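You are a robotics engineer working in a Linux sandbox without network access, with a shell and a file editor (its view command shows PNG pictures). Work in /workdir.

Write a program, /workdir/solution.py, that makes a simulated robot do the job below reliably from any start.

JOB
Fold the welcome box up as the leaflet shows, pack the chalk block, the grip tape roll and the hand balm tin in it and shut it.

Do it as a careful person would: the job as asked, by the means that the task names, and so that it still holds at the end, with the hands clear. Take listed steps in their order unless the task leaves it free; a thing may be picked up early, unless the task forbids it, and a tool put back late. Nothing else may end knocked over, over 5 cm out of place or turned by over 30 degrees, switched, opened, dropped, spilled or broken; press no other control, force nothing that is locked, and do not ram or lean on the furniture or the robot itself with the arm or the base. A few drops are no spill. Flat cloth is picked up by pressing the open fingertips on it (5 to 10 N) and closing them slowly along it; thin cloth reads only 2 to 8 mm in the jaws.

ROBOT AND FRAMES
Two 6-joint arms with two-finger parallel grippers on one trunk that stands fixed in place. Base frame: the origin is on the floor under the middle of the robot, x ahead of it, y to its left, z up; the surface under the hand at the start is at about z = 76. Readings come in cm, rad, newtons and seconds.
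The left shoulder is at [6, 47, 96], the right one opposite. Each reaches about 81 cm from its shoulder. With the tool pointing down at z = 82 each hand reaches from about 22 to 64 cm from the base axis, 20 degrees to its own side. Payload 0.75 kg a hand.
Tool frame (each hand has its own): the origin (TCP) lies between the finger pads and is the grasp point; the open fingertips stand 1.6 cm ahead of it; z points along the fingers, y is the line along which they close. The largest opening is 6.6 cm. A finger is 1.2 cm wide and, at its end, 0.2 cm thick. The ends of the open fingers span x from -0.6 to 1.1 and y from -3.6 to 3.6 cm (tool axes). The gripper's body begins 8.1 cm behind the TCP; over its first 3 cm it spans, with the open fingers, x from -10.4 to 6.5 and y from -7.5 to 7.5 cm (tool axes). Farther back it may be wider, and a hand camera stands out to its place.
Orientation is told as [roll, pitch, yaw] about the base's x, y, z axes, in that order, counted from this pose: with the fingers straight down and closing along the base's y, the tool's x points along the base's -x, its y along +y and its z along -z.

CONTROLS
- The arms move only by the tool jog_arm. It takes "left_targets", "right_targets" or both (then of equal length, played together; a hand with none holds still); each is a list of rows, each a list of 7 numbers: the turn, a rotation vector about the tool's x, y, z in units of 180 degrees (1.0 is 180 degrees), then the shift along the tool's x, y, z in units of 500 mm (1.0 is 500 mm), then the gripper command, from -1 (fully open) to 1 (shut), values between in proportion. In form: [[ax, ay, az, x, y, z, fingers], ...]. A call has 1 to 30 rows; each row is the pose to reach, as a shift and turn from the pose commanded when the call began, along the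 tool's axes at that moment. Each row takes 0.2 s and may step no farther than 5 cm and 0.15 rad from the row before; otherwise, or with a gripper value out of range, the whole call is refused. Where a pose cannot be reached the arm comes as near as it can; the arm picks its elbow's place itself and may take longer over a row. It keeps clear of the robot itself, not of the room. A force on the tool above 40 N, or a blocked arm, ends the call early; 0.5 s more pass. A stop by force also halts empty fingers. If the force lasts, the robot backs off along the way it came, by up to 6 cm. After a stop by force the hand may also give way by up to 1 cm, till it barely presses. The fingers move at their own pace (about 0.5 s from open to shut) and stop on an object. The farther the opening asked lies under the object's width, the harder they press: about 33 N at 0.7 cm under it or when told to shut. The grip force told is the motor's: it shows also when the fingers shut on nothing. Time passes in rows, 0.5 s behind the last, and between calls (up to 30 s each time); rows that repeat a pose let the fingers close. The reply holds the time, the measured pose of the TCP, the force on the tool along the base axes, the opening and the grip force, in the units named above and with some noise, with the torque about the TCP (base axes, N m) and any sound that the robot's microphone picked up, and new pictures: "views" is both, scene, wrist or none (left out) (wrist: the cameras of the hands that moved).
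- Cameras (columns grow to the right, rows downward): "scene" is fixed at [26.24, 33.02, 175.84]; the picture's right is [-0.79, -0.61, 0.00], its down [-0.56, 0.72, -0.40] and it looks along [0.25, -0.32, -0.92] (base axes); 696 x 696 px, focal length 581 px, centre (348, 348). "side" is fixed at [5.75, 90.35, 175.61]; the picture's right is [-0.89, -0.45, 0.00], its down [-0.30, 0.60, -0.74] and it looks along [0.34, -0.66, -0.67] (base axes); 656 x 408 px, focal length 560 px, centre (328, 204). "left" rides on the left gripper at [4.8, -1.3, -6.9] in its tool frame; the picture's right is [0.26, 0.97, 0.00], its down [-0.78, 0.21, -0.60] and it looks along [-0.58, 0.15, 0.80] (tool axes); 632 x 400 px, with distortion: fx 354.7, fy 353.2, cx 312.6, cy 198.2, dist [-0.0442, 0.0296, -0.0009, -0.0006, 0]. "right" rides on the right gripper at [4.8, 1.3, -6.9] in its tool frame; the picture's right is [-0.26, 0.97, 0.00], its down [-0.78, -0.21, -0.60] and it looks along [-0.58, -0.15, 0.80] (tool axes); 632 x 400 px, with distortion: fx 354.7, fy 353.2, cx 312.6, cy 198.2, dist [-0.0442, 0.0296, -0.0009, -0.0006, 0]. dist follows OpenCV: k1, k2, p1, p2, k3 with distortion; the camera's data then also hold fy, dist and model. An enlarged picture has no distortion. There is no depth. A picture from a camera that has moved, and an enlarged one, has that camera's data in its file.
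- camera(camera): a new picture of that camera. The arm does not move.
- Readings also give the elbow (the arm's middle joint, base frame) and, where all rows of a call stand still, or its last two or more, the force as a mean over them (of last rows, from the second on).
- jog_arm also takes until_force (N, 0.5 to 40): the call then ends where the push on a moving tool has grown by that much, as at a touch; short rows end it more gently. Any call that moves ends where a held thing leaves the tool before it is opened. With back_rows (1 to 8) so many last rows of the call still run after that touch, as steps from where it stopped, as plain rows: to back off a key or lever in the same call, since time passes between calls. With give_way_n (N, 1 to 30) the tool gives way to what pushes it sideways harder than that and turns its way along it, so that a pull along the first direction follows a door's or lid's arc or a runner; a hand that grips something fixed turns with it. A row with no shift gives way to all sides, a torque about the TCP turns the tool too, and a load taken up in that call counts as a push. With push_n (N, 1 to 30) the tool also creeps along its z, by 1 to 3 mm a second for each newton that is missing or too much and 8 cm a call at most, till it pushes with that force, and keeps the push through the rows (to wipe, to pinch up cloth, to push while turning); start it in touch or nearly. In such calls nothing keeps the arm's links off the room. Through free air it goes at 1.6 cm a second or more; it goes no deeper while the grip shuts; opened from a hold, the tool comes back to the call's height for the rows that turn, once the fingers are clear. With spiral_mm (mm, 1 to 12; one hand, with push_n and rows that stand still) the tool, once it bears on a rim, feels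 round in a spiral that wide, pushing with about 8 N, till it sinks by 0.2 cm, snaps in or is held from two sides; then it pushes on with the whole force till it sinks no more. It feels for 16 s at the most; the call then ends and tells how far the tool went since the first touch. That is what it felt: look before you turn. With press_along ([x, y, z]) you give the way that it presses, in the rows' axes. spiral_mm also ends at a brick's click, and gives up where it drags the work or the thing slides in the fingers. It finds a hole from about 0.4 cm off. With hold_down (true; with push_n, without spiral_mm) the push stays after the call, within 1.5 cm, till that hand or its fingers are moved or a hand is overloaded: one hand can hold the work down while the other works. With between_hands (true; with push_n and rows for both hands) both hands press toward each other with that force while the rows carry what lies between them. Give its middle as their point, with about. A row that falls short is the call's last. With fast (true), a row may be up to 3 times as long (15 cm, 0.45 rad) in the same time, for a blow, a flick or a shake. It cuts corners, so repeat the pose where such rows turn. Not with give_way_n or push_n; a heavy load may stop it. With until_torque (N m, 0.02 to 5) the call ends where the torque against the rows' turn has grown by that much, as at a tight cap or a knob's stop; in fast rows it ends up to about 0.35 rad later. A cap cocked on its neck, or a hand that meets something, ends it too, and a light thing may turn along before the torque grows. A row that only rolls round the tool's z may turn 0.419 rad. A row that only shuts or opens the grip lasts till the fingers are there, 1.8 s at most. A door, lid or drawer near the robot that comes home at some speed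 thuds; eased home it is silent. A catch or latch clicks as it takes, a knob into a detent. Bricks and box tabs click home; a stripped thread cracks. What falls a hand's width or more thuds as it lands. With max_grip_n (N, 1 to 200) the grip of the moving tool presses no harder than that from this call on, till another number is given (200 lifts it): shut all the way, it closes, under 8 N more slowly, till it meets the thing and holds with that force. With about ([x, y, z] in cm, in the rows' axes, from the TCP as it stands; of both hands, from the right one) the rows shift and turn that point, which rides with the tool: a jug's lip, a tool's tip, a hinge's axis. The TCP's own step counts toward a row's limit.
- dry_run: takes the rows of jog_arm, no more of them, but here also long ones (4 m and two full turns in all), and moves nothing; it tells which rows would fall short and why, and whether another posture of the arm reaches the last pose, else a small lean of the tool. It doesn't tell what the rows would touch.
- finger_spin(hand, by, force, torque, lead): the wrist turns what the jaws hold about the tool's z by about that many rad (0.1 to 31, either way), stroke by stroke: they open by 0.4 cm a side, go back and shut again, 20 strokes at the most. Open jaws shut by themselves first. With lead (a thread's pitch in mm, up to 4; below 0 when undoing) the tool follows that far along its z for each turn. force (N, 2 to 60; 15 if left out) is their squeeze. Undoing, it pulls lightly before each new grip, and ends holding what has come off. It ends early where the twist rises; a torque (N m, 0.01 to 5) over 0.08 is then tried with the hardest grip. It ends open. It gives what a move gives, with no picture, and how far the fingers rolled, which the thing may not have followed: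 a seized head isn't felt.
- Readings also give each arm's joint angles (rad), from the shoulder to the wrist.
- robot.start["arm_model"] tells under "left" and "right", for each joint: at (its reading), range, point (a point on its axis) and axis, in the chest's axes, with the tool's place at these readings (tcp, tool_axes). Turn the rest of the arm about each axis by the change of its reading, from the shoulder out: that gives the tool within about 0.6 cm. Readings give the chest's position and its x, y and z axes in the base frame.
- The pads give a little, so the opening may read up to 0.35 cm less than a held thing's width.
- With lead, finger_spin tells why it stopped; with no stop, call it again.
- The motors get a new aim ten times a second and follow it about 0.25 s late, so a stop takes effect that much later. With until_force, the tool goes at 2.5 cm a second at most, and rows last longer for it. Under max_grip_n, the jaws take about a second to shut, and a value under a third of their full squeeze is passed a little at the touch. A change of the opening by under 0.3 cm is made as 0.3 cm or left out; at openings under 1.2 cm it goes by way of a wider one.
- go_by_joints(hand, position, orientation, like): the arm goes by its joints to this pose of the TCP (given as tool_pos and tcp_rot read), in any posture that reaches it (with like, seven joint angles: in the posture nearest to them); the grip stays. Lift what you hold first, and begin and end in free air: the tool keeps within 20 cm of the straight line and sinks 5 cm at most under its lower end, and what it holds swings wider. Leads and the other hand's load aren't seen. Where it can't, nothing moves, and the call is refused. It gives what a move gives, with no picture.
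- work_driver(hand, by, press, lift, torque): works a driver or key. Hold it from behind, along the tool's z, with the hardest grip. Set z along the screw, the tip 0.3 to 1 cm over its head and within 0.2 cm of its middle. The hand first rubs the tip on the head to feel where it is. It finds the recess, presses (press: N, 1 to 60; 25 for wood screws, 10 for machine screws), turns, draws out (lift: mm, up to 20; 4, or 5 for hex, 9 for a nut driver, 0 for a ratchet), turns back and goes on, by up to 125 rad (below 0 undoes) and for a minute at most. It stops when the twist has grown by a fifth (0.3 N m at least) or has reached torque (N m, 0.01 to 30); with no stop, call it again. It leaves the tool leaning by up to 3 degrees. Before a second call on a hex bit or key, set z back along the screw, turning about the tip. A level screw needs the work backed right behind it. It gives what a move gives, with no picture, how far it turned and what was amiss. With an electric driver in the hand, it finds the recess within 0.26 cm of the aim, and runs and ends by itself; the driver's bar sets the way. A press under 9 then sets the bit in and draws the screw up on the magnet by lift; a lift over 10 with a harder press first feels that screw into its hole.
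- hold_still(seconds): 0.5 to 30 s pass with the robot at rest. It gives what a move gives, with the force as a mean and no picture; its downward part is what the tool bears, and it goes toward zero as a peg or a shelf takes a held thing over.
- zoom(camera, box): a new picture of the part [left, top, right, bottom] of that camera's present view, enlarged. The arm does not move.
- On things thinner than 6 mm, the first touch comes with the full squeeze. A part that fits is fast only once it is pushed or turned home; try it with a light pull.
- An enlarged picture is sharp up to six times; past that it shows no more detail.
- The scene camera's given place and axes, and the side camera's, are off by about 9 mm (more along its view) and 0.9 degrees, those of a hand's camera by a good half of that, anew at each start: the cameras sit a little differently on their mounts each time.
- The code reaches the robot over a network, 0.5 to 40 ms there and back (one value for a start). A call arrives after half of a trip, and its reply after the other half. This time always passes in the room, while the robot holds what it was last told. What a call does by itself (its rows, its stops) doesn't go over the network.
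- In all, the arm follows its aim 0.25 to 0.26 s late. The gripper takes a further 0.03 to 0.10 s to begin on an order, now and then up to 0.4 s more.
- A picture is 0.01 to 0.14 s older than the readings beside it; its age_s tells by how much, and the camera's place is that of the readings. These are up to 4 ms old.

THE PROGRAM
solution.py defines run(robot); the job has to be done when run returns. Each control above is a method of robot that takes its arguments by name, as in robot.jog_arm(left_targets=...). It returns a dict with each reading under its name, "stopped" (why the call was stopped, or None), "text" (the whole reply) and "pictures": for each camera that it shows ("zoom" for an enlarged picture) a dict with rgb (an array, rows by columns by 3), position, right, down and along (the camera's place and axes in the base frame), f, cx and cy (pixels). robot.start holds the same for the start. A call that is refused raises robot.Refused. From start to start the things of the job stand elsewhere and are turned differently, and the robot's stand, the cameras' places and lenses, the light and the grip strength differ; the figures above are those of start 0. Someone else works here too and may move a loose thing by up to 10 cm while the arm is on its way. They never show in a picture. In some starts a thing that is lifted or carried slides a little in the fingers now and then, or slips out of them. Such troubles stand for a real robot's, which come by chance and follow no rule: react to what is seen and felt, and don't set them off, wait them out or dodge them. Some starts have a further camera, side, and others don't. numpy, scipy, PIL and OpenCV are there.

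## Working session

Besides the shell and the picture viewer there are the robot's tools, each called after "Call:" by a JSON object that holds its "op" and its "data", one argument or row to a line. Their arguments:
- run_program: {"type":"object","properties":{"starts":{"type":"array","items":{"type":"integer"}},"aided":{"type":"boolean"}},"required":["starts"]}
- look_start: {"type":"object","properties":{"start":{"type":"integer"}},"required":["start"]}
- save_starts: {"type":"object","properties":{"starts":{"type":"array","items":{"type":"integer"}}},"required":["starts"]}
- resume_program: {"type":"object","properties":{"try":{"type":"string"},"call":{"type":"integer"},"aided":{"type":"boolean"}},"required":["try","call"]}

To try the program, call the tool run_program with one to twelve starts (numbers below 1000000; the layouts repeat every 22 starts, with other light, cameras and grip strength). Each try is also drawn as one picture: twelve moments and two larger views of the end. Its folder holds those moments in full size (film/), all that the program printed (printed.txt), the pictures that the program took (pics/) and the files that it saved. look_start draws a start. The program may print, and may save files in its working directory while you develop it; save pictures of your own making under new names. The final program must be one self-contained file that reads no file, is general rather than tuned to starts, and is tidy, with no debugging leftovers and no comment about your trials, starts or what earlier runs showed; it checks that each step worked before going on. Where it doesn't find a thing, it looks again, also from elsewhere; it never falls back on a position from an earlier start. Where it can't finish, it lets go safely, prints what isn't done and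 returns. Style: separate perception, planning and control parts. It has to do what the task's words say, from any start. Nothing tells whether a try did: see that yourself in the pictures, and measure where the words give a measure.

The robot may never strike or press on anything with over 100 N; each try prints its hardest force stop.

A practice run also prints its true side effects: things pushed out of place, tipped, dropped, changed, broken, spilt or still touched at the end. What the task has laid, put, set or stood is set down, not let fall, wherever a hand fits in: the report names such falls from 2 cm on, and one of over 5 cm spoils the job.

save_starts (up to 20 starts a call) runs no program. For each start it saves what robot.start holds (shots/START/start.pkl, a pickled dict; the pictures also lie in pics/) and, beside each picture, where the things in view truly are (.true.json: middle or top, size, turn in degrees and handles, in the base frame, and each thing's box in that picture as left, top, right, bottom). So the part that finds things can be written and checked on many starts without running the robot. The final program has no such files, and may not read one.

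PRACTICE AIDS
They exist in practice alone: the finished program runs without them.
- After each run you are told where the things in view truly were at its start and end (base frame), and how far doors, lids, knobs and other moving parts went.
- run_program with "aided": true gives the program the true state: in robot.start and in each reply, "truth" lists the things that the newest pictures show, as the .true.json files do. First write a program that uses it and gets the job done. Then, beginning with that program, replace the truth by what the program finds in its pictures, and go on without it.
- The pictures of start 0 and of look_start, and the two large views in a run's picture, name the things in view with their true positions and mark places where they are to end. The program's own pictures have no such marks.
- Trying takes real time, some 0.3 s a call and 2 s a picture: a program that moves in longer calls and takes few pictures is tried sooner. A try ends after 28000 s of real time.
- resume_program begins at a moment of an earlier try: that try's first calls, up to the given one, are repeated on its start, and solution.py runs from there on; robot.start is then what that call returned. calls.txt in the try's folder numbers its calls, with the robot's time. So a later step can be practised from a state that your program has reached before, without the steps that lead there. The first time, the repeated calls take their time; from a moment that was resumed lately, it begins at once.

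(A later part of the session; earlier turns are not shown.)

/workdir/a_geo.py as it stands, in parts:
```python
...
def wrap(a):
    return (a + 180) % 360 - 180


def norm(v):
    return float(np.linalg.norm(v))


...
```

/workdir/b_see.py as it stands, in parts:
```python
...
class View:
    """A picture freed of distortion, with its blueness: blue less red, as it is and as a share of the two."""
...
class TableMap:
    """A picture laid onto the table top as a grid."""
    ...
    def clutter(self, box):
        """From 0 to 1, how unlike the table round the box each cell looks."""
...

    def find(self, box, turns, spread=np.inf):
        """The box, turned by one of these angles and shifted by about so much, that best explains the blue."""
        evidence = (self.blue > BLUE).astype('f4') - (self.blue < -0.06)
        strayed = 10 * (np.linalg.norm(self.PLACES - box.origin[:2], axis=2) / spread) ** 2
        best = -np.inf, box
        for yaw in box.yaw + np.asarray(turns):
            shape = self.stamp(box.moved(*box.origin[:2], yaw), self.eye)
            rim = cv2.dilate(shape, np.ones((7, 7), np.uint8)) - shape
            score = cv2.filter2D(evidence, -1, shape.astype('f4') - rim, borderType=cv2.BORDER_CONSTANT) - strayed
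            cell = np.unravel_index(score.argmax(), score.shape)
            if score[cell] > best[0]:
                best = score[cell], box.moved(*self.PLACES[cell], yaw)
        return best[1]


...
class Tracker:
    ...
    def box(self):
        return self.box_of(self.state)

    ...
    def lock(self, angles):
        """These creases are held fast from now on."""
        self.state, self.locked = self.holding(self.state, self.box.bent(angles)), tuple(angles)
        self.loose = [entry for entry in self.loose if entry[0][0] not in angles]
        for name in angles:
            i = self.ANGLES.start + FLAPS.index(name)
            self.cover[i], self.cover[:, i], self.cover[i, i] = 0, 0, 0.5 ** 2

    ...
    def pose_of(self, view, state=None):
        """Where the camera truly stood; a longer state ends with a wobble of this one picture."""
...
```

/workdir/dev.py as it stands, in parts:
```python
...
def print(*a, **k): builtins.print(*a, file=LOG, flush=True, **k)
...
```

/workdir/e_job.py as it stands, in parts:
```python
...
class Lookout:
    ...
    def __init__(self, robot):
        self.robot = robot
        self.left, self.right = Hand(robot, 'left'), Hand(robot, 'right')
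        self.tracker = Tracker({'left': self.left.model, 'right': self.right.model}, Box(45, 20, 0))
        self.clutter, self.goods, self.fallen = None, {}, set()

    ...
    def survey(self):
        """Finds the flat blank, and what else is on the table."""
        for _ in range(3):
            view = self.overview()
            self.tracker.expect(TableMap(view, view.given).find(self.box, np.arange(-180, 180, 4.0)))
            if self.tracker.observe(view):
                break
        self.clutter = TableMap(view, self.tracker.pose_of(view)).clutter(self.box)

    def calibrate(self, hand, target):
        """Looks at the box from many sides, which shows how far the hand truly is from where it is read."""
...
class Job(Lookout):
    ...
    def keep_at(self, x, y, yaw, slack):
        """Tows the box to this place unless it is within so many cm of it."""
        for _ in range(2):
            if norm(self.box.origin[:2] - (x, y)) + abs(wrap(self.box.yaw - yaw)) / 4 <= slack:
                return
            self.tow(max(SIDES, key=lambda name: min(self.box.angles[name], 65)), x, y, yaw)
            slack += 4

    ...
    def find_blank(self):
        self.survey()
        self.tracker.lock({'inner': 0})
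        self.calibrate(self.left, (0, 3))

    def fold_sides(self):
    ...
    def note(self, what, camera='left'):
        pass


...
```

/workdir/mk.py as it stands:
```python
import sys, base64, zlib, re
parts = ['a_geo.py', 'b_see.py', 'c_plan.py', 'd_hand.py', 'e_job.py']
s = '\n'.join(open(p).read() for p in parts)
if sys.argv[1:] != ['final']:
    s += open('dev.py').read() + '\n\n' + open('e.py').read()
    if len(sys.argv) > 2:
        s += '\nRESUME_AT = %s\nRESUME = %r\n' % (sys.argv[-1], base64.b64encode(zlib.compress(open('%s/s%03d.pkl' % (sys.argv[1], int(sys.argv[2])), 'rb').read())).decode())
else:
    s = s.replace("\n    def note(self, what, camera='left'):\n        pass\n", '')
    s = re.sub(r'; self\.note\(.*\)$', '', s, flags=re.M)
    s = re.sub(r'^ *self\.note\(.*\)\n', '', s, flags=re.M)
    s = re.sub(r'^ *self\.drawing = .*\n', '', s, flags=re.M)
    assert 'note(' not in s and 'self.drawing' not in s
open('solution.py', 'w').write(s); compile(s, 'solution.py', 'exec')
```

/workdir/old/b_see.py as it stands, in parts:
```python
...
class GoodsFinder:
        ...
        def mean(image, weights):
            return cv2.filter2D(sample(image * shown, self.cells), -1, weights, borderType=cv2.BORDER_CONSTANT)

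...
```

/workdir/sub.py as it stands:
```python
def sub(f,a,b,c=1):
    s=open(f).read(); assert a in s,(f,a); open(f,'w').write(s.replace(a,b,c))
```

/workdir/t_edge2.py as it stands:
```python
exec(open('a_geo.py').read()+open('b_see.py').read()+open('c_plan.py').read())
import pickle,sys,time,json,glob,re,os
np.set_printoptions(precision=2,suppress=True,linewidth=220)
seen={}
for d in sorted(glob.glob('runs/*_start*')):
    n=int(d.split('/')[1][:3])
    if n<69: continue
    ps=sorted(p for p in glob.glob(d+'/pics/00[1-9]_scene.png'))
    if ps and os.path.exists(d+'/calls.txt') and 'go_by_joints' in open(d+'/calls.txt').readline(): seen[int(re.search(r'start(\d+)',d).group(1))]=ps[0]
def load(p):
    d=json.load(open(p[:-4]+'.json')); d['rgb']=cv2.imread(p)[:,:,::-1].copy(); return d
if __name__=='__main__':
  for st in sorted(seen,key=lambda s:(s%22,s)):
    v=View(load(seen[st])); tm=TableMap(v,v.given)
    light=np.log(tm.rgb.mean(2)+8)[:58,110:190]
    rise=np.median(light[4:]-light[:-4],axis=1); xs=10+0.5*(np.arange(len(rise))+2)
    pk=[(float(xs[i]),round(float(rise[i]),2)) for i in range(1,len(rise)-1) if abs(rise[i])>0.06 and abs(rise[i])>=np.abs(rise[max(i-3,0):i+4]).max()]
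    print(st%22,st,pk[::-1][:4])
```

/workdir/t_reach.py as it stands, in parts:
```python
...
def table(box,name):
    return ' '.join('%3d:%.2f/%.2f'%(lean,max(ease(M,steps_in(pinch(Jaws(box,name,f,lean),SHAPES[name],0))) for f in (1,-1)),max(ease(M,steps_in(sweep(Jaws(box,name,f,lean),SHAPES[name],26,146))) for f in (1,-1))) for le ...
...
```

```bash
cd /workdir && python3 - <<'EOF'
from sub import sub
sub('b_see.py', '''    def find(self, box, turns, spread=np.inf):
        """The box, turned''', '''    def near_edge(self):
        """How far ahead the table begins: at the last step from dark to light that runs all along the left arm's place."""
        (x, y), light = np.moveaxis(self.PLACES, 2, 0), np.log(self.rgb.mean(2) + 8)
        rise = np.median((np.roll(light, -2, 0) - np.roll(light, 2, 0))[:, np.abs(y[0] - 30) < 20], 1)
        steps = (rise > 0.25) & (rise >= np.roll(rise, 1)) & (x[:, 0] < 37)
        return x[steps, 0].max(initial=20)

    def find(self, box, turns, spread=np.inf):
        """The box, turned''')
sub('e_job.py', "self.clutter, self.goods, self.fallen = None, {}, set()", "self.clutter, self.table_edge, self.goods, self.fallen = None, None, {}, set()")
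sub('e_job.py', '''        """Finds the flat blank, and what else is on the table."""''', '''        """Finds the flat blank, and what else is on the table. Returns the view from above."""''')
sub('e_job.py', '''        self.clutter = TableMap(view, self.tracker.pose_of(view)).clutter(self.box)
''', '''        self.clutter = TableMap(view, self.tracker.pose_of(view)).clutter(self.box)
        return view
''')
sub('e_job.py', '''        """Tows the box to this place unless it is within so many cm of it."""
        for _ in range(2):
            if norm(self.box.origin[:2] - (x, y)) + abs(wrap(self.box.yaw - yaw)) / 4 <= slack:
                return
''', '''        """Tows the box to this place unless it is within so many cm of it. Either way it keeps so far from the table's
        edge that a fingertip can't press it over."""
        nearest = self.table_edge + 7.5
        x = max(x, nearest + slack / 2)
        for _ in range(2):
            astray = norm(self.box.origin[:2] - (x, y)) + abs(wrap(self.box.yaw - yaw)) / 4
            if astray <= slack and self.box.origin[0] > nearest:
                return
''')
sub('e_job.py', '''        self.survey()
        self.tracker.lock({'inner': 0})
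        self.calibrate(self.left, (0, 3))
''', '''        overview = self.survey()
        self.tracker.lock({'inner': 0})
        self.calibrate(self.left, (0, 3))
        self.table_edge = TableMap(overview, self.tracker.pose_of(overview)).near_edge()
        self.note('edge %.1f' % self.table_edge)
''')
EOF
cat > t_edge4.py <<'EOF'
exec(open('t_edge2.py').read().split("if __name__")[0])
print([(s%22,float(TableMap(v,v.given).near_edge())) for s in sorted(seen,key=lambda s:(s%22,s)) for v in [View(load(seen[s]))]])
EOF
python3 t_edge4.py; cp e_whole.py e.py; cat e.py; python3 mk.py; cat c.sh fin.sh
```

```text
[(0, 23.0), (0, 22.0), (0, 21.5), (0, 22.0), (1, 25.0), (1, 26.0), (1, 25.5), (1, 23.5), (1, 25.0), (2, 20.0), (2, 20.0), (2, 20.5), (2, 20.5), (2, 21.5), (3, 20.0), (3, 20.5), (3, 21.0), (3, 20.0), (3, 20.0), (4, 25.0), (4, 26.5), (4, 25.5), (4, 24.0), (4, 20.0), (5, 20.0), (5, 22.5), (5, 22.0), (5, 22.0), (5, 22.0), (5, 21.0), (6, 21.5), (6, 21.5), (6, 20.0), (6, 21.0), (6, 21.0), (7, 20.0), (7, 20.5), (7, 20.0), (7, 21.0), (7, 20.0), (8, 20.0), (8, 20.0), (8, 20.0), (8, 24.0), (9, 32.0), (9, 28.5), (9, 31.5), (9, 27.5), (9, 33.0), (10, 21.0), (10, 20.0), (10, 20.0), (10, 22.5), (10, 20.0), (11, 21.0), (11, 22.0), (11, 21.0), (11, 21.5), (11, 20.5), (11, 21.0), (12, 26.5), (12, 24.0), (12, 27.0), (13, 21.5), (13, 20.0), (13, 21.5), (13, 21.0), (14, 20.0), (14, 20.0), (14, 20.0), (14, 21.5), (15, 24.0), (15, 26.5), (15, 23.0), (16, 22.0), (16, 21.0), (16, 20.0), (17, 20.0), (17, 20.0), (17, 20.0), (18, 21.5), (18, 23.5), (18, 22.0), (19, 20.0), (19, 20.0), (19, 21.0), (19, 22.0), (20, 28.5), (20, 25.5), (20, 25.0), (20, 27.0), (21, 20.0), (21, 21.0), (21, 21.0)]
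def trial(job): whole(job); overview(job)
#!/bin/bash
# c.sh RUN_START [from-pattern] : compact log
sed -n "/${2:-.}/,\$p" runs/$1/log.txt | sed 's/ front=89 top=88 inner=92 / /; s/[lr]s=[0-9]* \?//g; s/[lr][fb]e=[0-9]* \?//g; s/[lr]w=[0-9?]* \?//g; s/front=[0-9]* \?//' | grep -v "${X:-zzz}" | cut -c1-${W:-140} | head -${N:-40}
#!/bin/bash
# fin.sh RUN : one line a start
for d in runs/$1_start*; do L=$d/log.txt; echo "${d#runs/} $(grep STAGE $L | awk '{printf "%s ", $4}')| F$(grep -c FAIL $L) T$(grep -c TROUBLE $L) S$(grep -c 'limit at' $L) tucks $(grep -c 'note lid 62' $L) rolls $(grep -c 'note held' $L) clicks $(grep -o click $L | wc -l) | $(grep ' see ' $L | tail -1 | grep -o 'back=[0-9?]*\|lid=[0-9?]*\|flap=[0-9?]*\|| true' | tr '\n' ' ')$(grep -h 'Stopped\|Error' $L | cut -c1-80)"; done
```

Call:
{"op": "run_program", "data": {
  "starts": [119,9,75,141,163,20],
  "aided": true
}}

```text
start 119: the program ran to its end; ended at 1821 s after 781 calls; force stops 1, the hardest at 40 N; side effects: none; picture: runs/101_start119/film.png
truly, at the start (base frame, cm): welcome box middle [56.7, 30.2, 76.1], turned -22.0 degrees; chalk block middle [40.5, 9.0, 78.3], turned -87.0 degrees; welcome box inside top [56.7, 30.4, 76.3], turned -22.0 degrees; grip tape roll middle [40.4, 0.0, 78.1], turned -91.0 degrees; hand balm tin middle [40.3, -9.0, 78.1], turned -91.0 degrees; goods board middle [40.4, 0.0, 76.4], turned -91.0 degrees; welcome box left side middle [46.6, 34.3, 76.1], turned to 0.0 degrees (shut 90.0, open 0.0); welcome box left back ear middle [50.1, 42.8, 76.1], turned to 0.0 degrees (shut 90.0, open 0.0); welcome box left front ear middle [43.1, 25.4, 76.1], turned to -0.0 degrees (shut 90.0, open 0.0); welcome box left lid wing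 middle [54.5, 51.0, 76.1], turned to 0.0 degrees (shut 90.0, open 0.0); welcome box back wall middle [60.2, 38.9, 76.1], turned to -0.0 degrees (shut 90.0, open 0.0); welcome box inner wall middle [51.3, 17.0, 76.1], turned to 0.0 degrees (shut 90.0, open 0.0); welcome box front wall middle [53.2, 21.6, 76.1], turned to -0.0 degrees (shut 90.0, open 0.0); welcome box wall top middle [52.3, 19.3, 76.1], turned to 0.0 degrees (shut 90.0, open 0.0); welcome box lid middle [63.5, 47.0, 76.1], turned to -0.0 degrees (shut 90.0, open 0.0); table box left latch middle [68.7, -12.7, 87.9], turned to 148.0 degrees (shut 0.0, open 150.0)
truly, at the end (base frame, cm): welcome box middle [43.1, 21.2, 76.2], turned -8.0 degrees; chalk block middle [43.3, 24.2, 77.7], turned -7.0 degrees; welcome box inside top [43.1, 21.3, 76.3], turned -8.0 degrees; hand balm tin middle [37.9, 20.7, 77.5], turned -79.0 degrees; teal t-shirt middle [44.8, -43.5, 79.0], its own corners (two of the hem, then the upper outer ends) [[37.1, -41.5, 76.2], [43.7, -46.4, 76.5], [43.6, -52.1, 76.1], [39.3, -34.6, 76.1]], the middle of its top edge [54.7, -46.0, 76.9], 18% lying open
truly, parts that move: welcome box left side turns from 90 (shut) to 0 (open) degrees: 0 at the start, 0 to 140.2 on the way, 89.8 at the end; welcome box left back ear turns from 90 (shut) to 0 (open) degrees: 0 at the start, -12.2 to 139.8 on the way, 89.3 at the end; welcome box left front ear turns from 90 (shut) to 0 (open) degrees: -0 at the start, -12.2 to 131.8 on the way, 89.5 at the end; welcome box left lid wing turns from 90 (shut) to 0 (open) degrees: 0 at the start, 0 to 149.8 on the way, 87.5 at the end; welcome box back wall turns from 90 (shut) to 0 (open) degrees: -0 at the start, -1.2 to 90.6 on the way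, 87.1 at the end; welcome box inner wall turns from 90 (shut) to 0 (open) degrees: 0 at the start, -3.1 to 108 on the way, 84 at the end; welcome box front wall turns from 90 (shut) to 0 (open) degrees: -0 at the start, -0.4 to 90.9 on the way, 89.3 at the end; welcome box wall top turns from 90 (shut) to 0 (open) degrees: 0 at the start, -0.4 to 158.4 on the way, 95.1 at the end

start 9: the program ran to its end; ended at 1665 s after 701 calls; force stops 3, the hardest at 43 N; side effects: none; picture: runs/101_start9/film.png
truly, at the start (base frame, cm): welcome box middle [56.7, 30.2, 76.1], turned -22.0 degrees; chalk block middle [40.5, 9.0, 78.3], turned -87.0 degrees; welcome box inside top [56.8, 30.3, 76.3], turned -22.0 degrees; grip tape roll middle [40.4, 0.0, 78.1], turned -91.0 degrees; hand balm tin middle [40.3, -9.0, 78.1], turned -91.0 degrees; goods board middle [40.4, 0.0, 76.4], turned -91.0 degrees; welcome box left front ear middle [43.1, 25.4, 76.1], turned to -0.0 degrees (shut 90.0, open 0.0); welcome box left side middle [46.7, 34.2, 76.1], turned to 0.0 degrees (shut 90.0, open 0.0); welcome box left back ear middle [50.2, 42.8, 76.1], turned to 0.0 degrees (shut 90.0, open 0.0); welcome box front wall middle [53.2, 21.5, 76.1], turned to -0.0 degrees (shut 90.0, open 0.0); welcome box wall top middle [52.3, 19.2, 76.1], turned to 0.0 degrees (shut 90.0, open 0.0); welcome box inner wall middle [51.4, 17.0, 76.1], turned to 0.0 degrees (shut 90.0, open 0.0); welcome box back wall middle [60.2, 38.8, 76.1], turned to -0.0 degrees (shut 90.0, open 0.0); table box left latch middle [68.7, -12.7, 87.9], turned to 148.0 degrees (shut 0.0, open 150.0); welcome box left lid wing middle [54.5, 50.9, 76.1], turned to 0.0 degrees (shut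 90.0, open 0.0); welcome box right front ear middle [63.1, 17.3, 76.1], turned to -0.0 degrees (shut 90.0, open 0.0)
truly, at the end (base frame, cm): welcome box middle [41.9, 19.9, 76.2], turned -10.0 degrees; chalk block middle [42.3, 23.0, 77.7], turned -11.0 degrees; welcome box inside top [42.0, 20.1, 76.3], turned -10.0 degrees; grip tape roll middle [46.3, 18.0, 77.6], turned -46.0 degrees; hand balm tin middle [36.8, 19.7, 77.5], turned -40.0 degrees; teal t-shirt middle [44.8, -43.6, 79.0], its own corners (two of the hem, then the upper outer ends) [[37.1, -41.5, 76.2], [43.7, -46.4, 76.5], [43.6, -52.1, 76.1], [39.3, -34.6, 76.1]], the middle of its top edge [54.7, -46.0, 76.9], 18% lying open
truly, parts that move: welcome box left front ear turns from 90 (shut) to 0 (open) degrees: -0 at the start, -3.9 to 139.9 on the way, 89.5 at the end; welcome box left side turns from 90 (shut) to 0 (open) degrees: 0 at the start, 0 to 136.2 on the way, 89.8 at the end; welcome box left back ear turns from 90 (shut) to 0 (open) degrees: 0 at the start, -3.9 to 142.8 on the way, 89.3 at the end; welcome box front wall turns from 90 (shut) to 0 (open) degrees: -0 at the start, -0.2 to 89.9 on the way, 89.3 at the end; welcome box wall top turns from 90 (shut) to 0 (open) degrees: 0 at the start, 0 to 158.3 on the way, 95.1 at the end; welcome box inner wall turns from 90 (shut) to 0 (open) degrees: 0 at the start, -1.1 to 107.6 on the way, 84 at the end; welcome box back wall turns from 90 (shut) to 0 (open) degrees: -0 at the start, -0.6 to 90.6 on the way, 87.2 at the end; table box left latch turns from 0 (shut) to 150 (open) degrees: 148 at the start, 148 to 148 on the way, 148 at the end

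start 75: the program ran to its end; ended at 1593 s after 658 calls; force stops 1, the hardest at 40 N; side effects: none; picture: runs/101_start75/film.png
truly, at the start (base frame, cm): welcome box middle [56.7, 30.2, 76.1], turned -22.0 degrees; chalk block middle [40.5, 9.0, 78.3], turned -87.0 degrees; welcome box inside top [56.7, 30.4, 76.3], turned -22.0 degrees; grip tape roll middle [40.4, 0.0, 78.1], turned -91.0 degrees; hand balm tin middle [40.3, -9.0, 78.1], turned -91.0 degrees; goods board middle [40.4, 0.0, 76.4], turned -91.0 degrees; welcome box left side middle [46.6, 34.3, 76.1], turned to 0.0 degrees (shut 90.0, open 0.0); welcome box left front ear middle [43.1, 25.4, 76.1], turned to -0.0 degrees (shut 90.0, open 0.0); welcome box left back ear middle [50.1, 42.8, 76.1], turned to 0.0 degrees (shut 90.0, open 0.0); welcome box front wall middle [53.2, 21.6, 76.1], turned to -0.0 degrees (shut 90.0, open 0.0); welcome box wall top middle [52.3, 19.3, 76.1], turned to 0.0 degrees (shut 90.0, open 0.0); welcome box inner wall middle [51.3, 17.0, 76.1], turned to 0.0 degrees (shut 90.0, open 0.0); welcome box back wall middle [60.2, 38.9, 76.1], turned to -0.0 degrees (shut 90.0, open 0.0); welcome box left lid wing middle [54.5, 51.0, 76.1], turned to 0.0 degrees (shut 90.0, open 0.0); table box left latch middle [68.7, -12.7, 87.9], turned to 148.0 degrees (shut 0.0, open 150.0); welcome box lid middle [63.5, 47.0, 76.1], turned to -0.0 degrees (shut 90.0, open 0.0)
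truly, at the end (base frame, cm): welcome box middle [41.5, 20.2, 76.1], turned -11.0 degrees; chalk block middle [41.9, 23.2, 77.7], turned -10.0 degrees; welcome box inside top [41.5, 20.4, 76.3], turned -11.0 degrees; grip tape roll middle [45.3, 18.1, 77.5], turned -47.0 degrees; hand balm tin middle [36.5, 20.0, 77.5], turned -42.0 degrees; teal t-shirt middle [44.8, -43.5, 79.0], its own corners (two of the hem, then the upper outer ends) [[37.1, -41.5, 76.2], [43.7, -46.4, 76.5], [43.6, -52.1, 76.1], [39.3, -34.6, 76.1]], the middle of its top edge [54.7, -46.0, 76.9], 18% lying open
truly, parts that move: welcome box left side turns from 90 (shut) to 0 (open) degrees: 0 at the start, 0 to 139.4 on the way, 89.8 at the end; welcome box left front ear turns from 90 (shut) to 0 (open) degrees: -0 at the start, -10.6 to 147.1 on the way, 89.5 at the end; welcome box left back ear turns from 90 (shut) to 0 (open) degrees: 0 at the start, -10.5 to 141.3 on the way, 89.3 at the end; welcome box front wall turns from 90 (shut) to 0 (open) degrees: -0 at the start, -0.1 to 89.9 on the way, 89.3 at the end; welcome box wall top turns from 90 (shut) to 0 (open) degrees: 0 at the start, 0 to 102.7 on the way, 95 at the end; welcome box inner wall turns from 90 (shut) to 0 (open) degrees: 0 at the start, -1.2 to 108 on the way, 84 at the end; welcome box back wall turns from 90 (shut) to 0 (open) degrees: -0 at the start, -0.7 to 90.6 on the way, 87.2 at the end; welcome box left lid wing turns from 90 (shut) to 0 (open) degrees: 0 at the start, 0 to 153 on the way, 87.5 at the end

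start 141: the program ran to its end; ended at 1406 s after 594 calls; force stops 2, the hardest at 40 N; side effects: none; picture: runs/101_start141/film.png
truly, at the start (base frame, cm): welcome box middle [56.7, 30.2, 76.1], turned -22.0 degrees; chalk block middle [40.5, 9.0, 78.3], turned -87.0 degrees; welcome box inside top [56.8, 30.3, 76.3], turned -22.0 degrees; grip tape roll middle [40.4, 0.0, 78.1], turned -91.0 degrees; hand balm tin middle [40.3, -9.0, 78.1], turned -91.0 degrees; goods board middle [40.4, 0.0, 76.4], turned -91.0 degrees; welcome box left front ear middle [43.1, 25.4, 76.1], turned to -0.0 degrees (shut 90.0, open 0.0); welcome box left side middle [46.7, 34.2, 76.1], turned to 0.0 degrees (shut 90.0, open 0.0); welcome box front wall middle [53.2, 21.5, 76.1], turned to -0.0 degrees (shut 90.0, open 0.0); welcome box wall top middle [52.3, 19.2, 76.1], turned to 0.0 degrees (shut 90.0, open 0.0); welcome box inner wall middle [51.4, 17.0, 76.1], turned to 0.0 degrees (shut 90.0, open 0.0); welcome box left back ear middle [50.2, 42.8, 76.1], turned to 0.0 degrees (shut 90.0, open 0.0); welcome box back wall middle [60.2, 38.8, 76.1], turned to -0.0 degrees (shut 90.0, open 0.0); table box left latch middle [68.7, -12.7, 87.9], turned to 148.0 degrees (shut 0.0, open 150.0); welcome box right front ear middle [63.1, 17.3, 76.1], turned to -0.0 degrees (shut 90.0, open 0.0); welcome box right side middle [66.7, 26.1, 76.1], turned to -0.0 degrees (shut 90.0, open 0.0)
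truly, at the end (base frame, cm): welcome box middle [41.5, 20.6, 76.1], turned -10.0 degrees; chalk block middle [41.8, 23.5, 77.7], turned -11.0 degrees; welcome box inside top [41.5, 20.8, 76.3], turned -10.0 degrees; grip tape roll middle [45.4, 18.3, 77.5], turned -46.0 degrees; hand balm tin middle [36.8, 20.0, 77.5], turned -39.0 degrees; teal t-shirt middle [44.8, -43.6, 79.0], its own corners (two of the hem, then the upper outer ends) [[37.1, -41.5, 76.2], [43.7, -46.4, 76.5], [43.6, -52.1, 76.1], [39.3, -34.6, 76.1]], the middle of its top edge [54.7, -46.0, 76.9], 18% lying open
truly, parts that move: welcome box left front ear turns from 90 (shut) to 0 (open) degrees: -0 at the start, -5.5 to 137.9 on the way, 89.5 at the end; welcome box left side turns from 90 (shut) to 0 (open) degrees: 0 at the start, 0 to 137 on the way, 89.6 at the end; welcome box front wall turns from 90 (shut) to 0 (open) degrees: -0 at the start, -0.3 to 90.1 on the way, 89.3 at the end; welcome box wall top turns from 90 (shut) to 0 (open) degrees: 0 at the start, 0 to 158.5 on the way, 91.5 at the end; welcome box inner wall turns from 90 (shut) to 0 (open) degrees: 0 at the start, -1 to 108.3 on the way, 87.5 at the end; welcome box left back ear turns from 90 (shut) to 0 (open) degrees: 0 at the start, -5.5 to 140.5 on the way, 89.3 at the end; welcome box back wall turns from 90 (shut) to 0 (open) degrees: -0 at the start, -1.2 to 90.6 on the way, 87.2 at the end; table box left latch turns from 0 (shut) to 150 (open) degrees: 148 at the start, 148 to 148 on the way, 148 at the end

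start 163: the program ran to its end; ended at 1438 s after 612 calls; force stops 0; side effects: none; picture: runs/101_start163/film.png
truly, at the start (base frame, cm): welcome box middle [56.7, 30.2, 76.1], turned -22.0 degrees; chalk block middle [40.5, 9.0, 78.3], turned -87.0 degrees; welcome box inside top [56.8, 30.3, 76.3], turned -22.0 degrees; grip tape roll middle [40.4, 0.0, 78.1], turned -91.0 degrees; hand balm tin middle [40.3, -9.0, 78.1], turned -91.0 degrees; welcome box left side middle [46.7, 34.2, 76.1], turned to 0.0 degrees (shut 90.0, open 0.0); welcome box left front ear middle [43.1, 25.4, 76.1], turned to -0.0 degrees (shut 90.0, open 0.0); welcome box left back ear middle [50.2, 42.8, 76.1], turned to 0.0 degrees (shut 90.0, open 0.0); goods board middle [40.4, 0.0, 76.4], turned -91.0 degrees; welcome box front wall middle [53.2, 21.5, 76.1], turned to -0.0 degrees (shut 90.0, open 0.0); welcome box wall top middle [52.3, 19.2, 76.1], turned to 0.0 degrees (shut 90.0, open 0.0); welcome box inner wall middle [51.4, 17.0, 76.1], turned to 0.0 degrees (shut 90.0, open 0.0); welcome box back wall middle [60.2, 38.8, 76.1], turned to -0.0 degrees (shut 90.0, open 0.0); welcome box left lid wing middle [54.5, 50.9, 76.1], turned to 0.0 degrees (shut 90.0, open 0.0); welcome box right side middle [66.7, 26.1, 76.1], turned to -0.0 degrees (shut 90.0, open 0.0); welcome box lid middle [63.5, 47.0, 76.1], turned to -0.0 degrees (shut 90.0, open 0.0)
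truly, at the end (base frame, cm): welcome box middle [41.6, 20.3, 76.1], turned -11.0 degrees; chalk block middle [41.9, 23.3, 77.7], turned -10.0 degrees; welcome box inside top [41.6, 20.5, 76.3], turned -11.0 degrees; grip tape roll middle [45.6, 18.2, 77.5], turned -47.0 degrees; hand balm tin middle [36.5, 20.0, 77.5], turned -42.0 degrees; teal t-shirt middle [44.8, -43.6, 79.0], its own corners (two of the hem, then the upper outer ends) [[37.1, -41.5, 76.2], [43.7, -46.4, 76.5], [43.6, -52.1, 76.1], [39.3, -34.6, 76.1]], the middle of its top edge [54.7, -46.0, 76.9], 18% lying open
truly, parts that move: welcome box left side turns from 90 (shut) to 0 (open) degrees: 0 at the start, 0 to 140 on the way, 89.5 at the end; welcome box left front ear turns from 90 (shut) to 0 (open) degrees: -0 at the start, -8.4 to 137.4 on the way, 89.5 at the end; welcome box left back ear turns from 90 (shut) to 0 (open) degrees: 0 at the start, -8.7 to 140.5 on the way, 89.3 at the end; welcome box front wall turns from 90 (shut) to 0 (open) degrees: -0 at the start, -0.3 to 90 on the way, 89.3 at the end; welcome box wall top turns from 90 (shut) to 0 (open) degrees: 0 at the start, 0 to 143.6 on the way, 90.6 at the end; welcome box inner wall turns from 90 (shut) to 0 (open) degrees: 0 at the start, -1.7 to 107.8 on the way, 88.5 at the end; welcome box back wall turns from 90 (shut) to 0 (open) degrees: -0 at the start, -1.2 to 90.6 on the way, 87.2 at the end; welcome box left lid wing turns from 90 (shut) to 0 (open) degrees: 0 at the start, 0 to 152.9 on the way, 89.9 at the end

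start 20: the program ran to its end; ended at 1625 s after 685 calls; force stops 1, the hardest at 40 N; side effects: none; picture: runs/101_start20/film.png
truly, at the start (base frame, cm): welcome box middle [51.0, 20.0, 76.1], turned 30.0 degrees; chalk block middle [59.3, -14.1, 78.3], turned -162.0 degrees; welcome box inside top [50.9, 20.1, 76.3], turned 30.0 degrees; grip tape roll middle [50.5, -16.2, 78.1], turned -166.0 degrees; hand balm tin middle [41.8, -18.3, 78.1], turned -166.0 degrees; welcome box left back ear middle [37.1, 22.7, 76.1], turned to 0.0 degrees (shut 90.0, open 0.0); welcome box left side middle [41.6, 14.6, 76.1], turned to -0.0 degrees (shut 90.0, open 0.0); welcome box back wall middle [46.4, 28.1, 76.1], turned to -0.0 degrees (shut 90.0, open 0.0); welcome box left lid wing middle [33.4, 31.1, 76.1], turned to 0.0 degrees (shut 90.0, open 0.0); welcome box left front ear middle [46.4, 6.4, 76.1], turned to -0.0 degrees (shut 90.0, open 0.0); welcome box lid middle [42.0, 35.7, 76.1], turned to -0.0 degrees (shut 90.0, open 0.0); welcome box front wall middle [55.7, 11.9, 76.1], turned to -0.0 degrees (shut 90.0, open 0.0); goods board middle [50.5, -16.2, 76.4], turned -166.0 degrees; welcome box wall top middle [56.9, 9.7, 76.1], turned to 0.0 degrees (shut 90.0, open 0.0); welcome box inner wall middle [58.1, 7.6, 76.1], turned to 0.0 degrees (shut 90.0, open 0.0); welcome box right back ear middle [55.8, 33.4, 76.1], turned to 0.0 degrees (shut 90.0, open 0.0)
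truly, at the end (base frame, cm): welcome box middle [41.2, 19.5, 76.1], turned -11.0 degrees; chalk block middle [41.2, 22.5, 77.7], turned -101.0 degrees; welcome box inside top [41.2, 19.7, 76.3], turned -11.0 degrees; grip tape roll middle [45.2, 17.5, 77.5], turned -114.0 degrees; hand balm tin middle [36.2, 19.2, 77.5], turned -127.0 degrees; teal t-shirt middle [39.8, -58.5, 79.0], its own corners (two of the hem, then the upper outer ends) [[32.1, -56.5, 76.2], [38.7, -61.4, 76.5], [38.6, -67.1, 76.1], [34.3, -49.6, 76.1]], the middle of its top edge [49.7, -61.0, 76.9], 18% lying open; table box right latch middle [64.3, -62.3, 87.9], turned to 148.0 degrees (shut 0.0, open 150.0)
truly, parts that move: welcome box left back ear turns from 90 (shut) to 0 (open) degrees: 0 at the start, -13.9 to 139.3 on the way, 89.3 at the end; welcome box left side turns from 90 (shut) to 0 (open) degrees: -0 at the start, -0 to 141 on the way, 89.5 at the end; welcome box back wall turns from 90 (shut) to 0 (open) degrees: -0 at the start, -1 to 90.6 on the way, 87.2 at the end; welcome box left lid wing turns from 90 (shut) to 0 (open) degrees: 0 at the start, 0 to 151.8 on the way, 87.5 at the end; welcome box left front ear turns from 90 (shut) to 0 (open) degrees: -0 at the start, -14 to 145.8 on the way, 89.5 at the end; welcome box lid turns from 90 (shut) to 0 (open) degrees: -0 at the start, -0.3 to 94.9 on the way, 94.9 at the end; welcome box front wall turns from 90 (shut) to 0 (open) degrees: -0 at the start, -0.2 to 89.8 on the way, 89.3 at the end; welcome box wall top turns from 90 (shut) to 0 (open) degrees: 0 at the start, 0 to 158.1 on the way, 92.2 at the end
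```

```bash
cd /workdir && cp solution.py /tmp/dev101.py && python3 mk.py final && mkdir -p old/v101 && cp solution.py a_geo.py b_see.py c_plan.py d_hand.py e_job.py old/v101/; ./fin.sh 101; for s in 119 9 75 141 163 20; do grep -h 'note edge' runs/101_start$s/log.txt; grep -h TROUBLE runs/101_start$s/log.txt; grep ' see ' runs/101_start$s/log.txt | grep -o 'true \[[0-9.]*' | sed 's/true \[//' | sort -n | head -1; done
```

```text
101_start119 0 20 115 189 285 361 481 574 652 | F3 T0 S1 tucks 3 rolls 1 clicks 2 | back=86 lid=94 flap=77? | true lid=94 back=87 flap=85 
101_start141 0 20 117 161 244 314 433 498 546 | F0 T0 S2 tucks 1 rolls 1 clicks 2 | back=87 lid=95 flap=70? | true lid=95 back=87 flap=84 
101_start163 0 20 128 180 261 331 453 518 564 | F1 T0 S0 tucks 1 rolls 1 clicks 2 | back=87 lid=95 flap=70? | true lid=95 back=87 flap=85 
101_start20 0 21 109 154 269 341 467 532 638 | F1 T0 S1 tucks 1 rolls 1 clicks 2 | back=87 lid=94 flap=40? | true lid=95 back=87 flap=85 
101_start75 0 20 154 200 273 379 501 566 612 | F2 T0 S1 tucks 1 rolls 2 clicks 2 | back=87 lid=95 flap=55? | true lid=95 back=87 flap=84 
101_start9 0 20 127 179 279 350 518 607 653 | F1 T0 S3 tucks 1 rolls 1 clicks 2 | back=87 lid=95 flap=40? | true lid=96 back=87 flap=84 
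20 note edge 30.0 [56.7, 30.2, 76.1] -22.0 0 
38.8
20 note edge 30.0 [56.7, 30.2, 76.1] -22.0 0 
37.6
20 note edge 30.5 [56.7, 30.2, 76.1] -22.0 0 
38.5
20 note edge 30.0 [56.7, 30.2, 76.1] -22.0 0 
39.5
20 note edge 30.0 [56.7, 30.2, 76.1] -22.0 0 
36.1
21 note edge 25.5 [51.0, 20.0, 76.1] 30.0 0 
39.8
```

```bash
cd /workdir && N=75 W=150 X=' lag ' ./c.sh 101_start119 | cut -c1-150
```

```text
== STAGE find_blank 0 t0
3 t5 see scene ok [346 346] [ 58.7  29.5 -22.9]  | true [56.7, 30.2] -22.0  
5 t11 see left ok [117 120] [ 56.9  29.8 -22.3]  | true [56.7, 30.2] -22.0  
7 t16 see left ok [170 205] [ 56.2  30.  -22.3]  | true [56.7, 30.2] -22.0  
10 t24 see left ok [185 186] [ 56.1  30.2 -22.5]  | true [56.7, 30.2] -22.0  
12 t28 see left ok [131 146] [ 56.2  30.2 -22.6]  | true [56.7, 30.2] -22.0  
14 t33 see left ok [116 124] [ 56.1  30.1 -22.5]  | true [56.7, 30.2] -22.0  
17 t42 see left ok [124 128] [ 56.2  30.1 -22.6]  | true [56.7, 30.2] -22.0  
19 t47 see left ok [168 171] [ 56.2  30.1 -22.6]  | true [56.7, 30.2] -22.0  
20 note edge 30.0 [56.7, 30.2, 76.1] -22.0 0 
== STAGE fold_sides 20 t47
26 t63 see left ok [216 226] [ 49.5  32.5 -26.1]  | true [50.0, 32.5] -26.0  
31 note bent to 57 [50.9, 32.1, 76.1] -26.0 0 
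36 t92 see left ok [223 248] [ 50.8  31.8 -25.8] | true [51.3, 31.9] -25.0  
42 note bent to 90 [51.3, 31.9, 76.1] -25.0 0 
48 t124 see left ok [226 250] [ 51.2  31.7 -25.7] | true [51.7, 31.8] -25.0  
56 t143 see left ok [156 178] [44.3 30.2  2.4] | true [44.8, 30.2] 3.0  
62 note bent to 146 [44.8, 30.2, 76.1] 3.0 0 -10 -10
68 t174 see left ok [247 256] [45.2 30.1  2. ] | true [45.6, 30.2] 2.0  
  >> 72 stopped in row 3 (left hand): the force on the tool passed its limit at 40 N (the readings are from after the stop); the commanded pose is now
73 note bent to 57 [45.2, 30.2, 76.1] 2.0 0 
79 t197 see left ok [116 127] [44.7 30.2  2. ] | true [45.2, 30.2] 2.0  
84 note bent to 56 [44.5, 30.3, 76.1] 3.0 0 
89 t225 see left ok [122 131] [43.5 30.2  1.9] | true [44.1, 30.3] 2.0  
91 t230 see left ok [146 146] [43.5 30.2  1.8] | true [44.1, 30.3] 2.0  
97 note bent to 92 [44.1, 30.3, 76.1] 2.0 0 
103 t258 see left ok [100 100] [43.  30.3  1.5] | true [43.6, 30.3] 2.0  
109 note bent to 146 [43.6, 30.4, 76.1] 2.0 0 -3 -2 
115 t291 see left ok [90 92] [42.5 30.4  1.2] | true [43.0, 30.3] 2.0  
== STAGE fold_ears 115 t291
121 note bent to 145 [39.2, 35.8, 76.2] 40.0 0 
126 t315 see left FAIL [ 19 192] [42.5 30.4  1.2] | true [39.1, 36.5] 40.0  
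128 t319 see left FAIL [ 12 119] [42.5 30.4  1.2] | true [39.1, 36.5] 40.0  
131 t327 see left FAIL [ 36 302] [42.5 30.4  1.2] | true [39.1, 36.5] 40.0  
134 t331 see scene ok [273 306] [38.6 36.4 38.9] ? | true [39.1, 36.5] 40.0  
137 t340 see left ok [176 194] [38.6 36.4 38.9] | true [39.1, 36.5] 40.0  
143 note bent to 145 [39.1, 36.4, 76.2] 40.0 0 
148 t367 see left ok [131 132] [38.3 36.5 38.6] | true [38.8, 36.5] 39.0  
156 t386 see left ok [149 150] [42.2 30.1 -0.1] | true [42.8, 30.2] 0.0  
162 note bent to 145 [42.8, 30.2, 76.1] 0.0 0 
167 t408 see left ok [212 247] [42.1 29.7  0.4] | true [42.7, 29.7] 1.0  
173 note bent to 145 [42.6, 29.7, 76.1] 1.0 0 
178 t432 see left ok [124 125] [42.5 30.1  0.9] | true [43.1, 30.1] 2.0  
184 note bent to 145 [43.1, 30.1, 76.1] 2.0 0 
189 t455 see left ok [135 136] [42.9 29.8  0.7] ? | true [43.4, 29.8] 1.0  
== STAGE fold_front 189 t455
194 note bent to 57 [43.4, 30.6, 76.2] 1.0 0 inner=14 top=46 
199 t482 see left ok [154 155] [42.8 31.2  0.2] top=17 ? | true [43.4, 31.3] 1.0  top=19 
205 note bent to 71 [43.4, 31.3, 76.2] 1.0 0 inner=12 top=62 
211 t509 see left ok [158 159] [42.8 31.3  0.6] top=24 ? | true [43.4, 31.4] 1.0  top=27 
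217 note bent to 83 [43.4, 31.4, 76.2] 1.0 0 inner=7 top=85 
223 t538 see left ok [155 158] [42.8 31.5  0.6] top=47 ? | true [43.4, 31.7] 1.0  top=46 
230 note bent to 172 [43.0, 34.8, 76.2] 1.0 0 top=70 
236 t575 see left ok [152 154] [42.8 33.8  0.7] top=72 ? | true [43.3, 33.9] 1.0  top=70 
243 note bent to 172 [43.2, 34.4, 76.2] 1.0 0 inner=7 top=158 
249 t612 see left ok [146 149] [42.8 34.8  0.8] top=97 ? | true [43.3, 35.0] 1.0  top=95 
254 note bent to 57 [43.3, 35.6, 76.1] 1.0 0 top=93 
259 t638 see left ok [243 254] [42.8 35.8  0.5] top=95 | true [43.3, 35.8] 1.0  top=95 front=20 
261 t642 see left ok [103 110] [42.8 35.8  0.5] top=95 | true [43.3, 35.8] 1.0  front=20 top=95
267 note bent to 81 [43.3, 36.4, 76.1] 1.0 0 top=73 
273 t674 see left ok [216 222] [42.8 36.7  0.4] top=79 | true [43.3, 36.8] 1.0  top=80 front=40 
279 note bent to 92 [43.3, 36.8, 76.1] 1.0 0 top=70 
285 t701 see left ok [209 217] [42.8 36.9  0.5] top=76 | true [43.3, 37.0] 1.0  top=77 front=52 
== STAGE roll_over 285 t701
293 t720 see left ok [139 197] [41.2 22.7  5.7] top=78 | true [41.8, 22.9] 6.0  top=77 front=50 
301 t744 see left ok [173 211] [41.2 22.4  5.7] top=74 | true [41.8, 22.5] 6.0  top=77 front=49 
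306 t758 see right ok d[-1.1   1.71  0.48] [211 266] [41.2 22.4  5.6] top=77 | true [41.8, 22.5] 6.0  top=77 front=49 
308 t763 see right ok d[ 0.11 -0.37 -0.2 ] [167 265] [41.5 22.7  6.2] top=77 | true [41.8, 22.5] 6.0  top=77 front=49 
311 t772 see right ok d[ 0.39  0.12 -0.15] [160 174] [41.4 22.6  6.1] top=77 | true [41.8, 22.5] 6.0  top=77 front=49 
313 t778 see right ok d[-0.06 -0.04  0.04] [178 304] [41.4 22.7  6.1] top=78 | true [41.8, 22.5] 6.0  top=77 front=49 
315 t784 see right ok d[-0.01 -0.04  0.03] [158 197] [41.5 22.7  6.1] top=78 | true [41.8, 22.5] 6.0  top=77 front=49 
317 t787 see right ok d[-0.03 -0.02  0.06] [188 214] [41.6 22.8  6.3] top=80 | true [41.8, 22.5] 6.0  top=77 front=49 
324 note held [41.7, 22.6, 76.1] 6.0 0 top=76 
327 note pressing [41.7, 22.6, 76.1] 6.0 0 inner=11 top=95 
331 note above [41.7, 22.6, 76.1] 6.0 0 top=95 inner=11 
```

```bash
cd /workdir && sed -n '/STAGE fold_ears/,/ t340 /p' runs/101_start119/log.txt | cut -c1-230; grep -h ' t291 ' runs/101_start119/log.txt; sed -n '/ t340 /,/ t432 /p' runs/101_start119/log.txt | cut -c1-200; ls runs/101_start119/ | grep -E '^k1[12]'
```

```text
== STAGE fold_ears 115 t291
   117 l lag [0.1  0.03 0.06] F [4.0, -1.0, 5.6] w 6.57 gf 0.0
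   118 l lag [ 0.02  0.09 -0.  ] F [-7.5, 6.3, 26.0] w 6.54 gf 0.1
   119 l lag [ 0.23 -0.05  0.17] F [8.5, -8.2, 11.7] w 6.57 gf 6.9
   120 l lag [ 0.16 -0.33  0.06] F [12.9, -10.4, 7.4] w 2.7 gf 6.0
121 note bent to 145 [39.2, 35.8, 76.2] 40.0 0 lfe=73 ls=87 rs=81
   122 l lag [0.01 0.29 0.03] F [-12.2, 11.4, 16.2] w 6.19 gf 1.6
   123 l lag [-0.06  0.13 -0.15] F [6.0, -4.1, -8.1] w 6.57 gf 0.2
   124 l lag [ 0.    0.05 -0.1 ] F [-2.6, 0.0, -8.6] w 6.57 gf 0.2
126 t315 see left FAIL [ 19 192] [42.5 30.4  1.2] ls=83 rs=81 | true [39.1, 36.5] 40.0  ls=83 lfe=39 rs=81
128 t319 see left FAIL [ 12 119] [42.5 30.4  1.2] ls=83 rs=81 | true [39.1, 36.5] 40.0  ls=83 lfe=39 rs=81
131 t327 see left FAIL [ 36 302] [42.5 30.4  1.2] ls=83 rs=81 | true [39.1, 36.5] 40.0  lfe=39 ls=83 rs=81
134 t331 see scene ok [273 306] [38.6 36.4 38.9] ls=83 lfe=39? rs=81 | true [39.1, 36.5] 40.0  
137 t340 see left ok [176 194] [38.6 36.4 38.9] ls=83 lfe=40 rs=81 | true [39.1, 36.5] 40.0  ls=83 lfe=39 rs=81
115 t291 see left ok [90 92] [42.5 30.4  1.2] ls=83 rs=81 | true [43.0, 30.3] 2.0  rs=81 ls=83
137 t340 see left ok [176 194] [38.6 36.4 38.9] ls=83 lfe=40 rs=81 | true [39.1, 36.5] 40.0  ls=83 lfe=39 rs=81
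   139 l lag [0.03 0.07 0.14] F [3.4, -1.0, 5.3] w 6.57 gf 0.1
   140 l lag [-0.08  0.12 -0.01] F [-10.3, 6.5, 23.5] w 6.57 gf 0.1
   141 l lag [-0.01  0.18  0.04] F [9.6, -4.9, 11.2] w 4.9 gf 0.0
   142 l lag [0.12 0.15 0.06] F [6.9, -2.8, 8.7] w 2.58 gf 0.2
143 note bent to 145 [39.1, 36.4, 76.2] 40.0 0 lfe=132 ls=74 rs=81
   144 l lag [-0.25  0.24  0.02] F [-13.1, 9.2, 14.8] w 6.61 gf 0.0
   145 l lag [-0.02  0.04 -0.06] F [10.3, -4.8, -8.8] w 6.61 gf 0.1
   146 l lag [ 0.02  0.04 -0.11] F [-1.0, -0.2, -8.9] w 6.61 gf 0.1
148 t367 see left ok [131 132] [38.3 36.5 38.6] ls=74 lfe=70 rs=80 | true [38.8, 36.5] 39.0  lfe=70 ls=74 rs=81
   150 l lag [-0.1  -0.01  0.01] F [-1.1, 0.2, 4.6] w 3.61 gf 0.1
   151 l lag [ 0.18 -0.02  0.01] F [-9.5, 6.7, 3.9] w 0.19 gf 23.2
   152 l lag [0.18 0.03 0.03] F [10.9, -5.0, -3.3] w 0.19 gf 22.8
   153 l lag [-0.05  0.04 -0.15] F [5.9, -4.9, -8.7] w 2.39 gf 0.1
   154 l lag [ 0.04  0.14 -0.09] F [-0.1, 1.0, -9.4] w 2.39 gf 0.1
156 t386 see left ok [149 150] [42.2 30.1 -0.1] ls=83 lfe=70 rs=81 | true [42.8, 30.2] 0.0  ls=83 lfe=70 rs=80
   158 l lag [ 0.06 -0.06  0.08] F [2.1, -2.2, 6.0] w 6.57 gf 0.0
   159 l lag [ 0.03 -0.06 -0.  ] F [-12.9, 4.3, 24.7] w 6.42 gf 0.1
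   160 l lag [0.17 0.21 0.03] F [-9.6, 7.4, 21.5] w 4.98 gf 0.1
   161 l lag [0.2  0.25 0.03] F [-8.3, 8.9, 19.6] w 2.58 gf 0.1
162 note bent to 145 [42.8, 30.2, 76.1] 0.0 0 lbe=127 ls=82 lfe=70 rs=80
   163 l lag [-0.01 -0.3   0.06] F [9.1, -8.0, -2.3] w 6.31 gf 0.9
   164 l lag [ 0.08 -0.03 -0.  ] F [0.6, 0.9, -9.2] w 6.61 gf 0.1
   165 l lag [-0.04  0.1  -0.03] F [-1.3, 0.8, -8.7] w 6.61 gf 0.1
167 t408 see left ok [212 247] [42.1 29.7  0.4] ls=80 lfe=70 lbe=67 rs=80 | true [42.7, 29.7] 1.0  lbe=67 ls=79 lfe=70 rs=80
   169 l lag [-0.02  0.08  0.09] F [-13.1, 6.7, 4.0] w 6.61 gf 0.1
   170 l lag [-0.09  0.11  0.03] F [9.2, -3.2, 17.0] w 6.54 gf 0.1
   171 l lag [-0.2  -0.05  0.07] F [4.6, -4.4, 8.0] w 5.02 gf 0.0
   172 l lag [-0.31 -0.09  0.05] F [8.5, -5.3, 13.2] w 2.36 gf 0.1
173 note bent to 145 [42.6, 29.7, 76.1] 1.0 0 rfe=137 rs=72 lfe=70 ls=79 lbe=67
   174 l lag [0.16 0.34 0.05] F [-6.8, 5.2, 13.4] w 6.12 gf 0.5
   175 l lag [0.08 0.02 0.01] F [0.0, -1.2, -7.3] w 6.61 gf 0.0
   176 l lag [ 0.04  0.05 -0.15] F [-1.6, -0.4, -6.9] w 6.61 gf 0.1
178 t432 see left ok [124 125] [42.5 30.1  0.9] ls=80 lfe=70 lbe=67 rs=72 rfe=73 | true [43.1, 30.1] 2.0  rfe=72 rs=72 lfe=69 ls=79 lbe=67
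k115.jpg
k121.jpg
k126.jpg
k128.jpg
```

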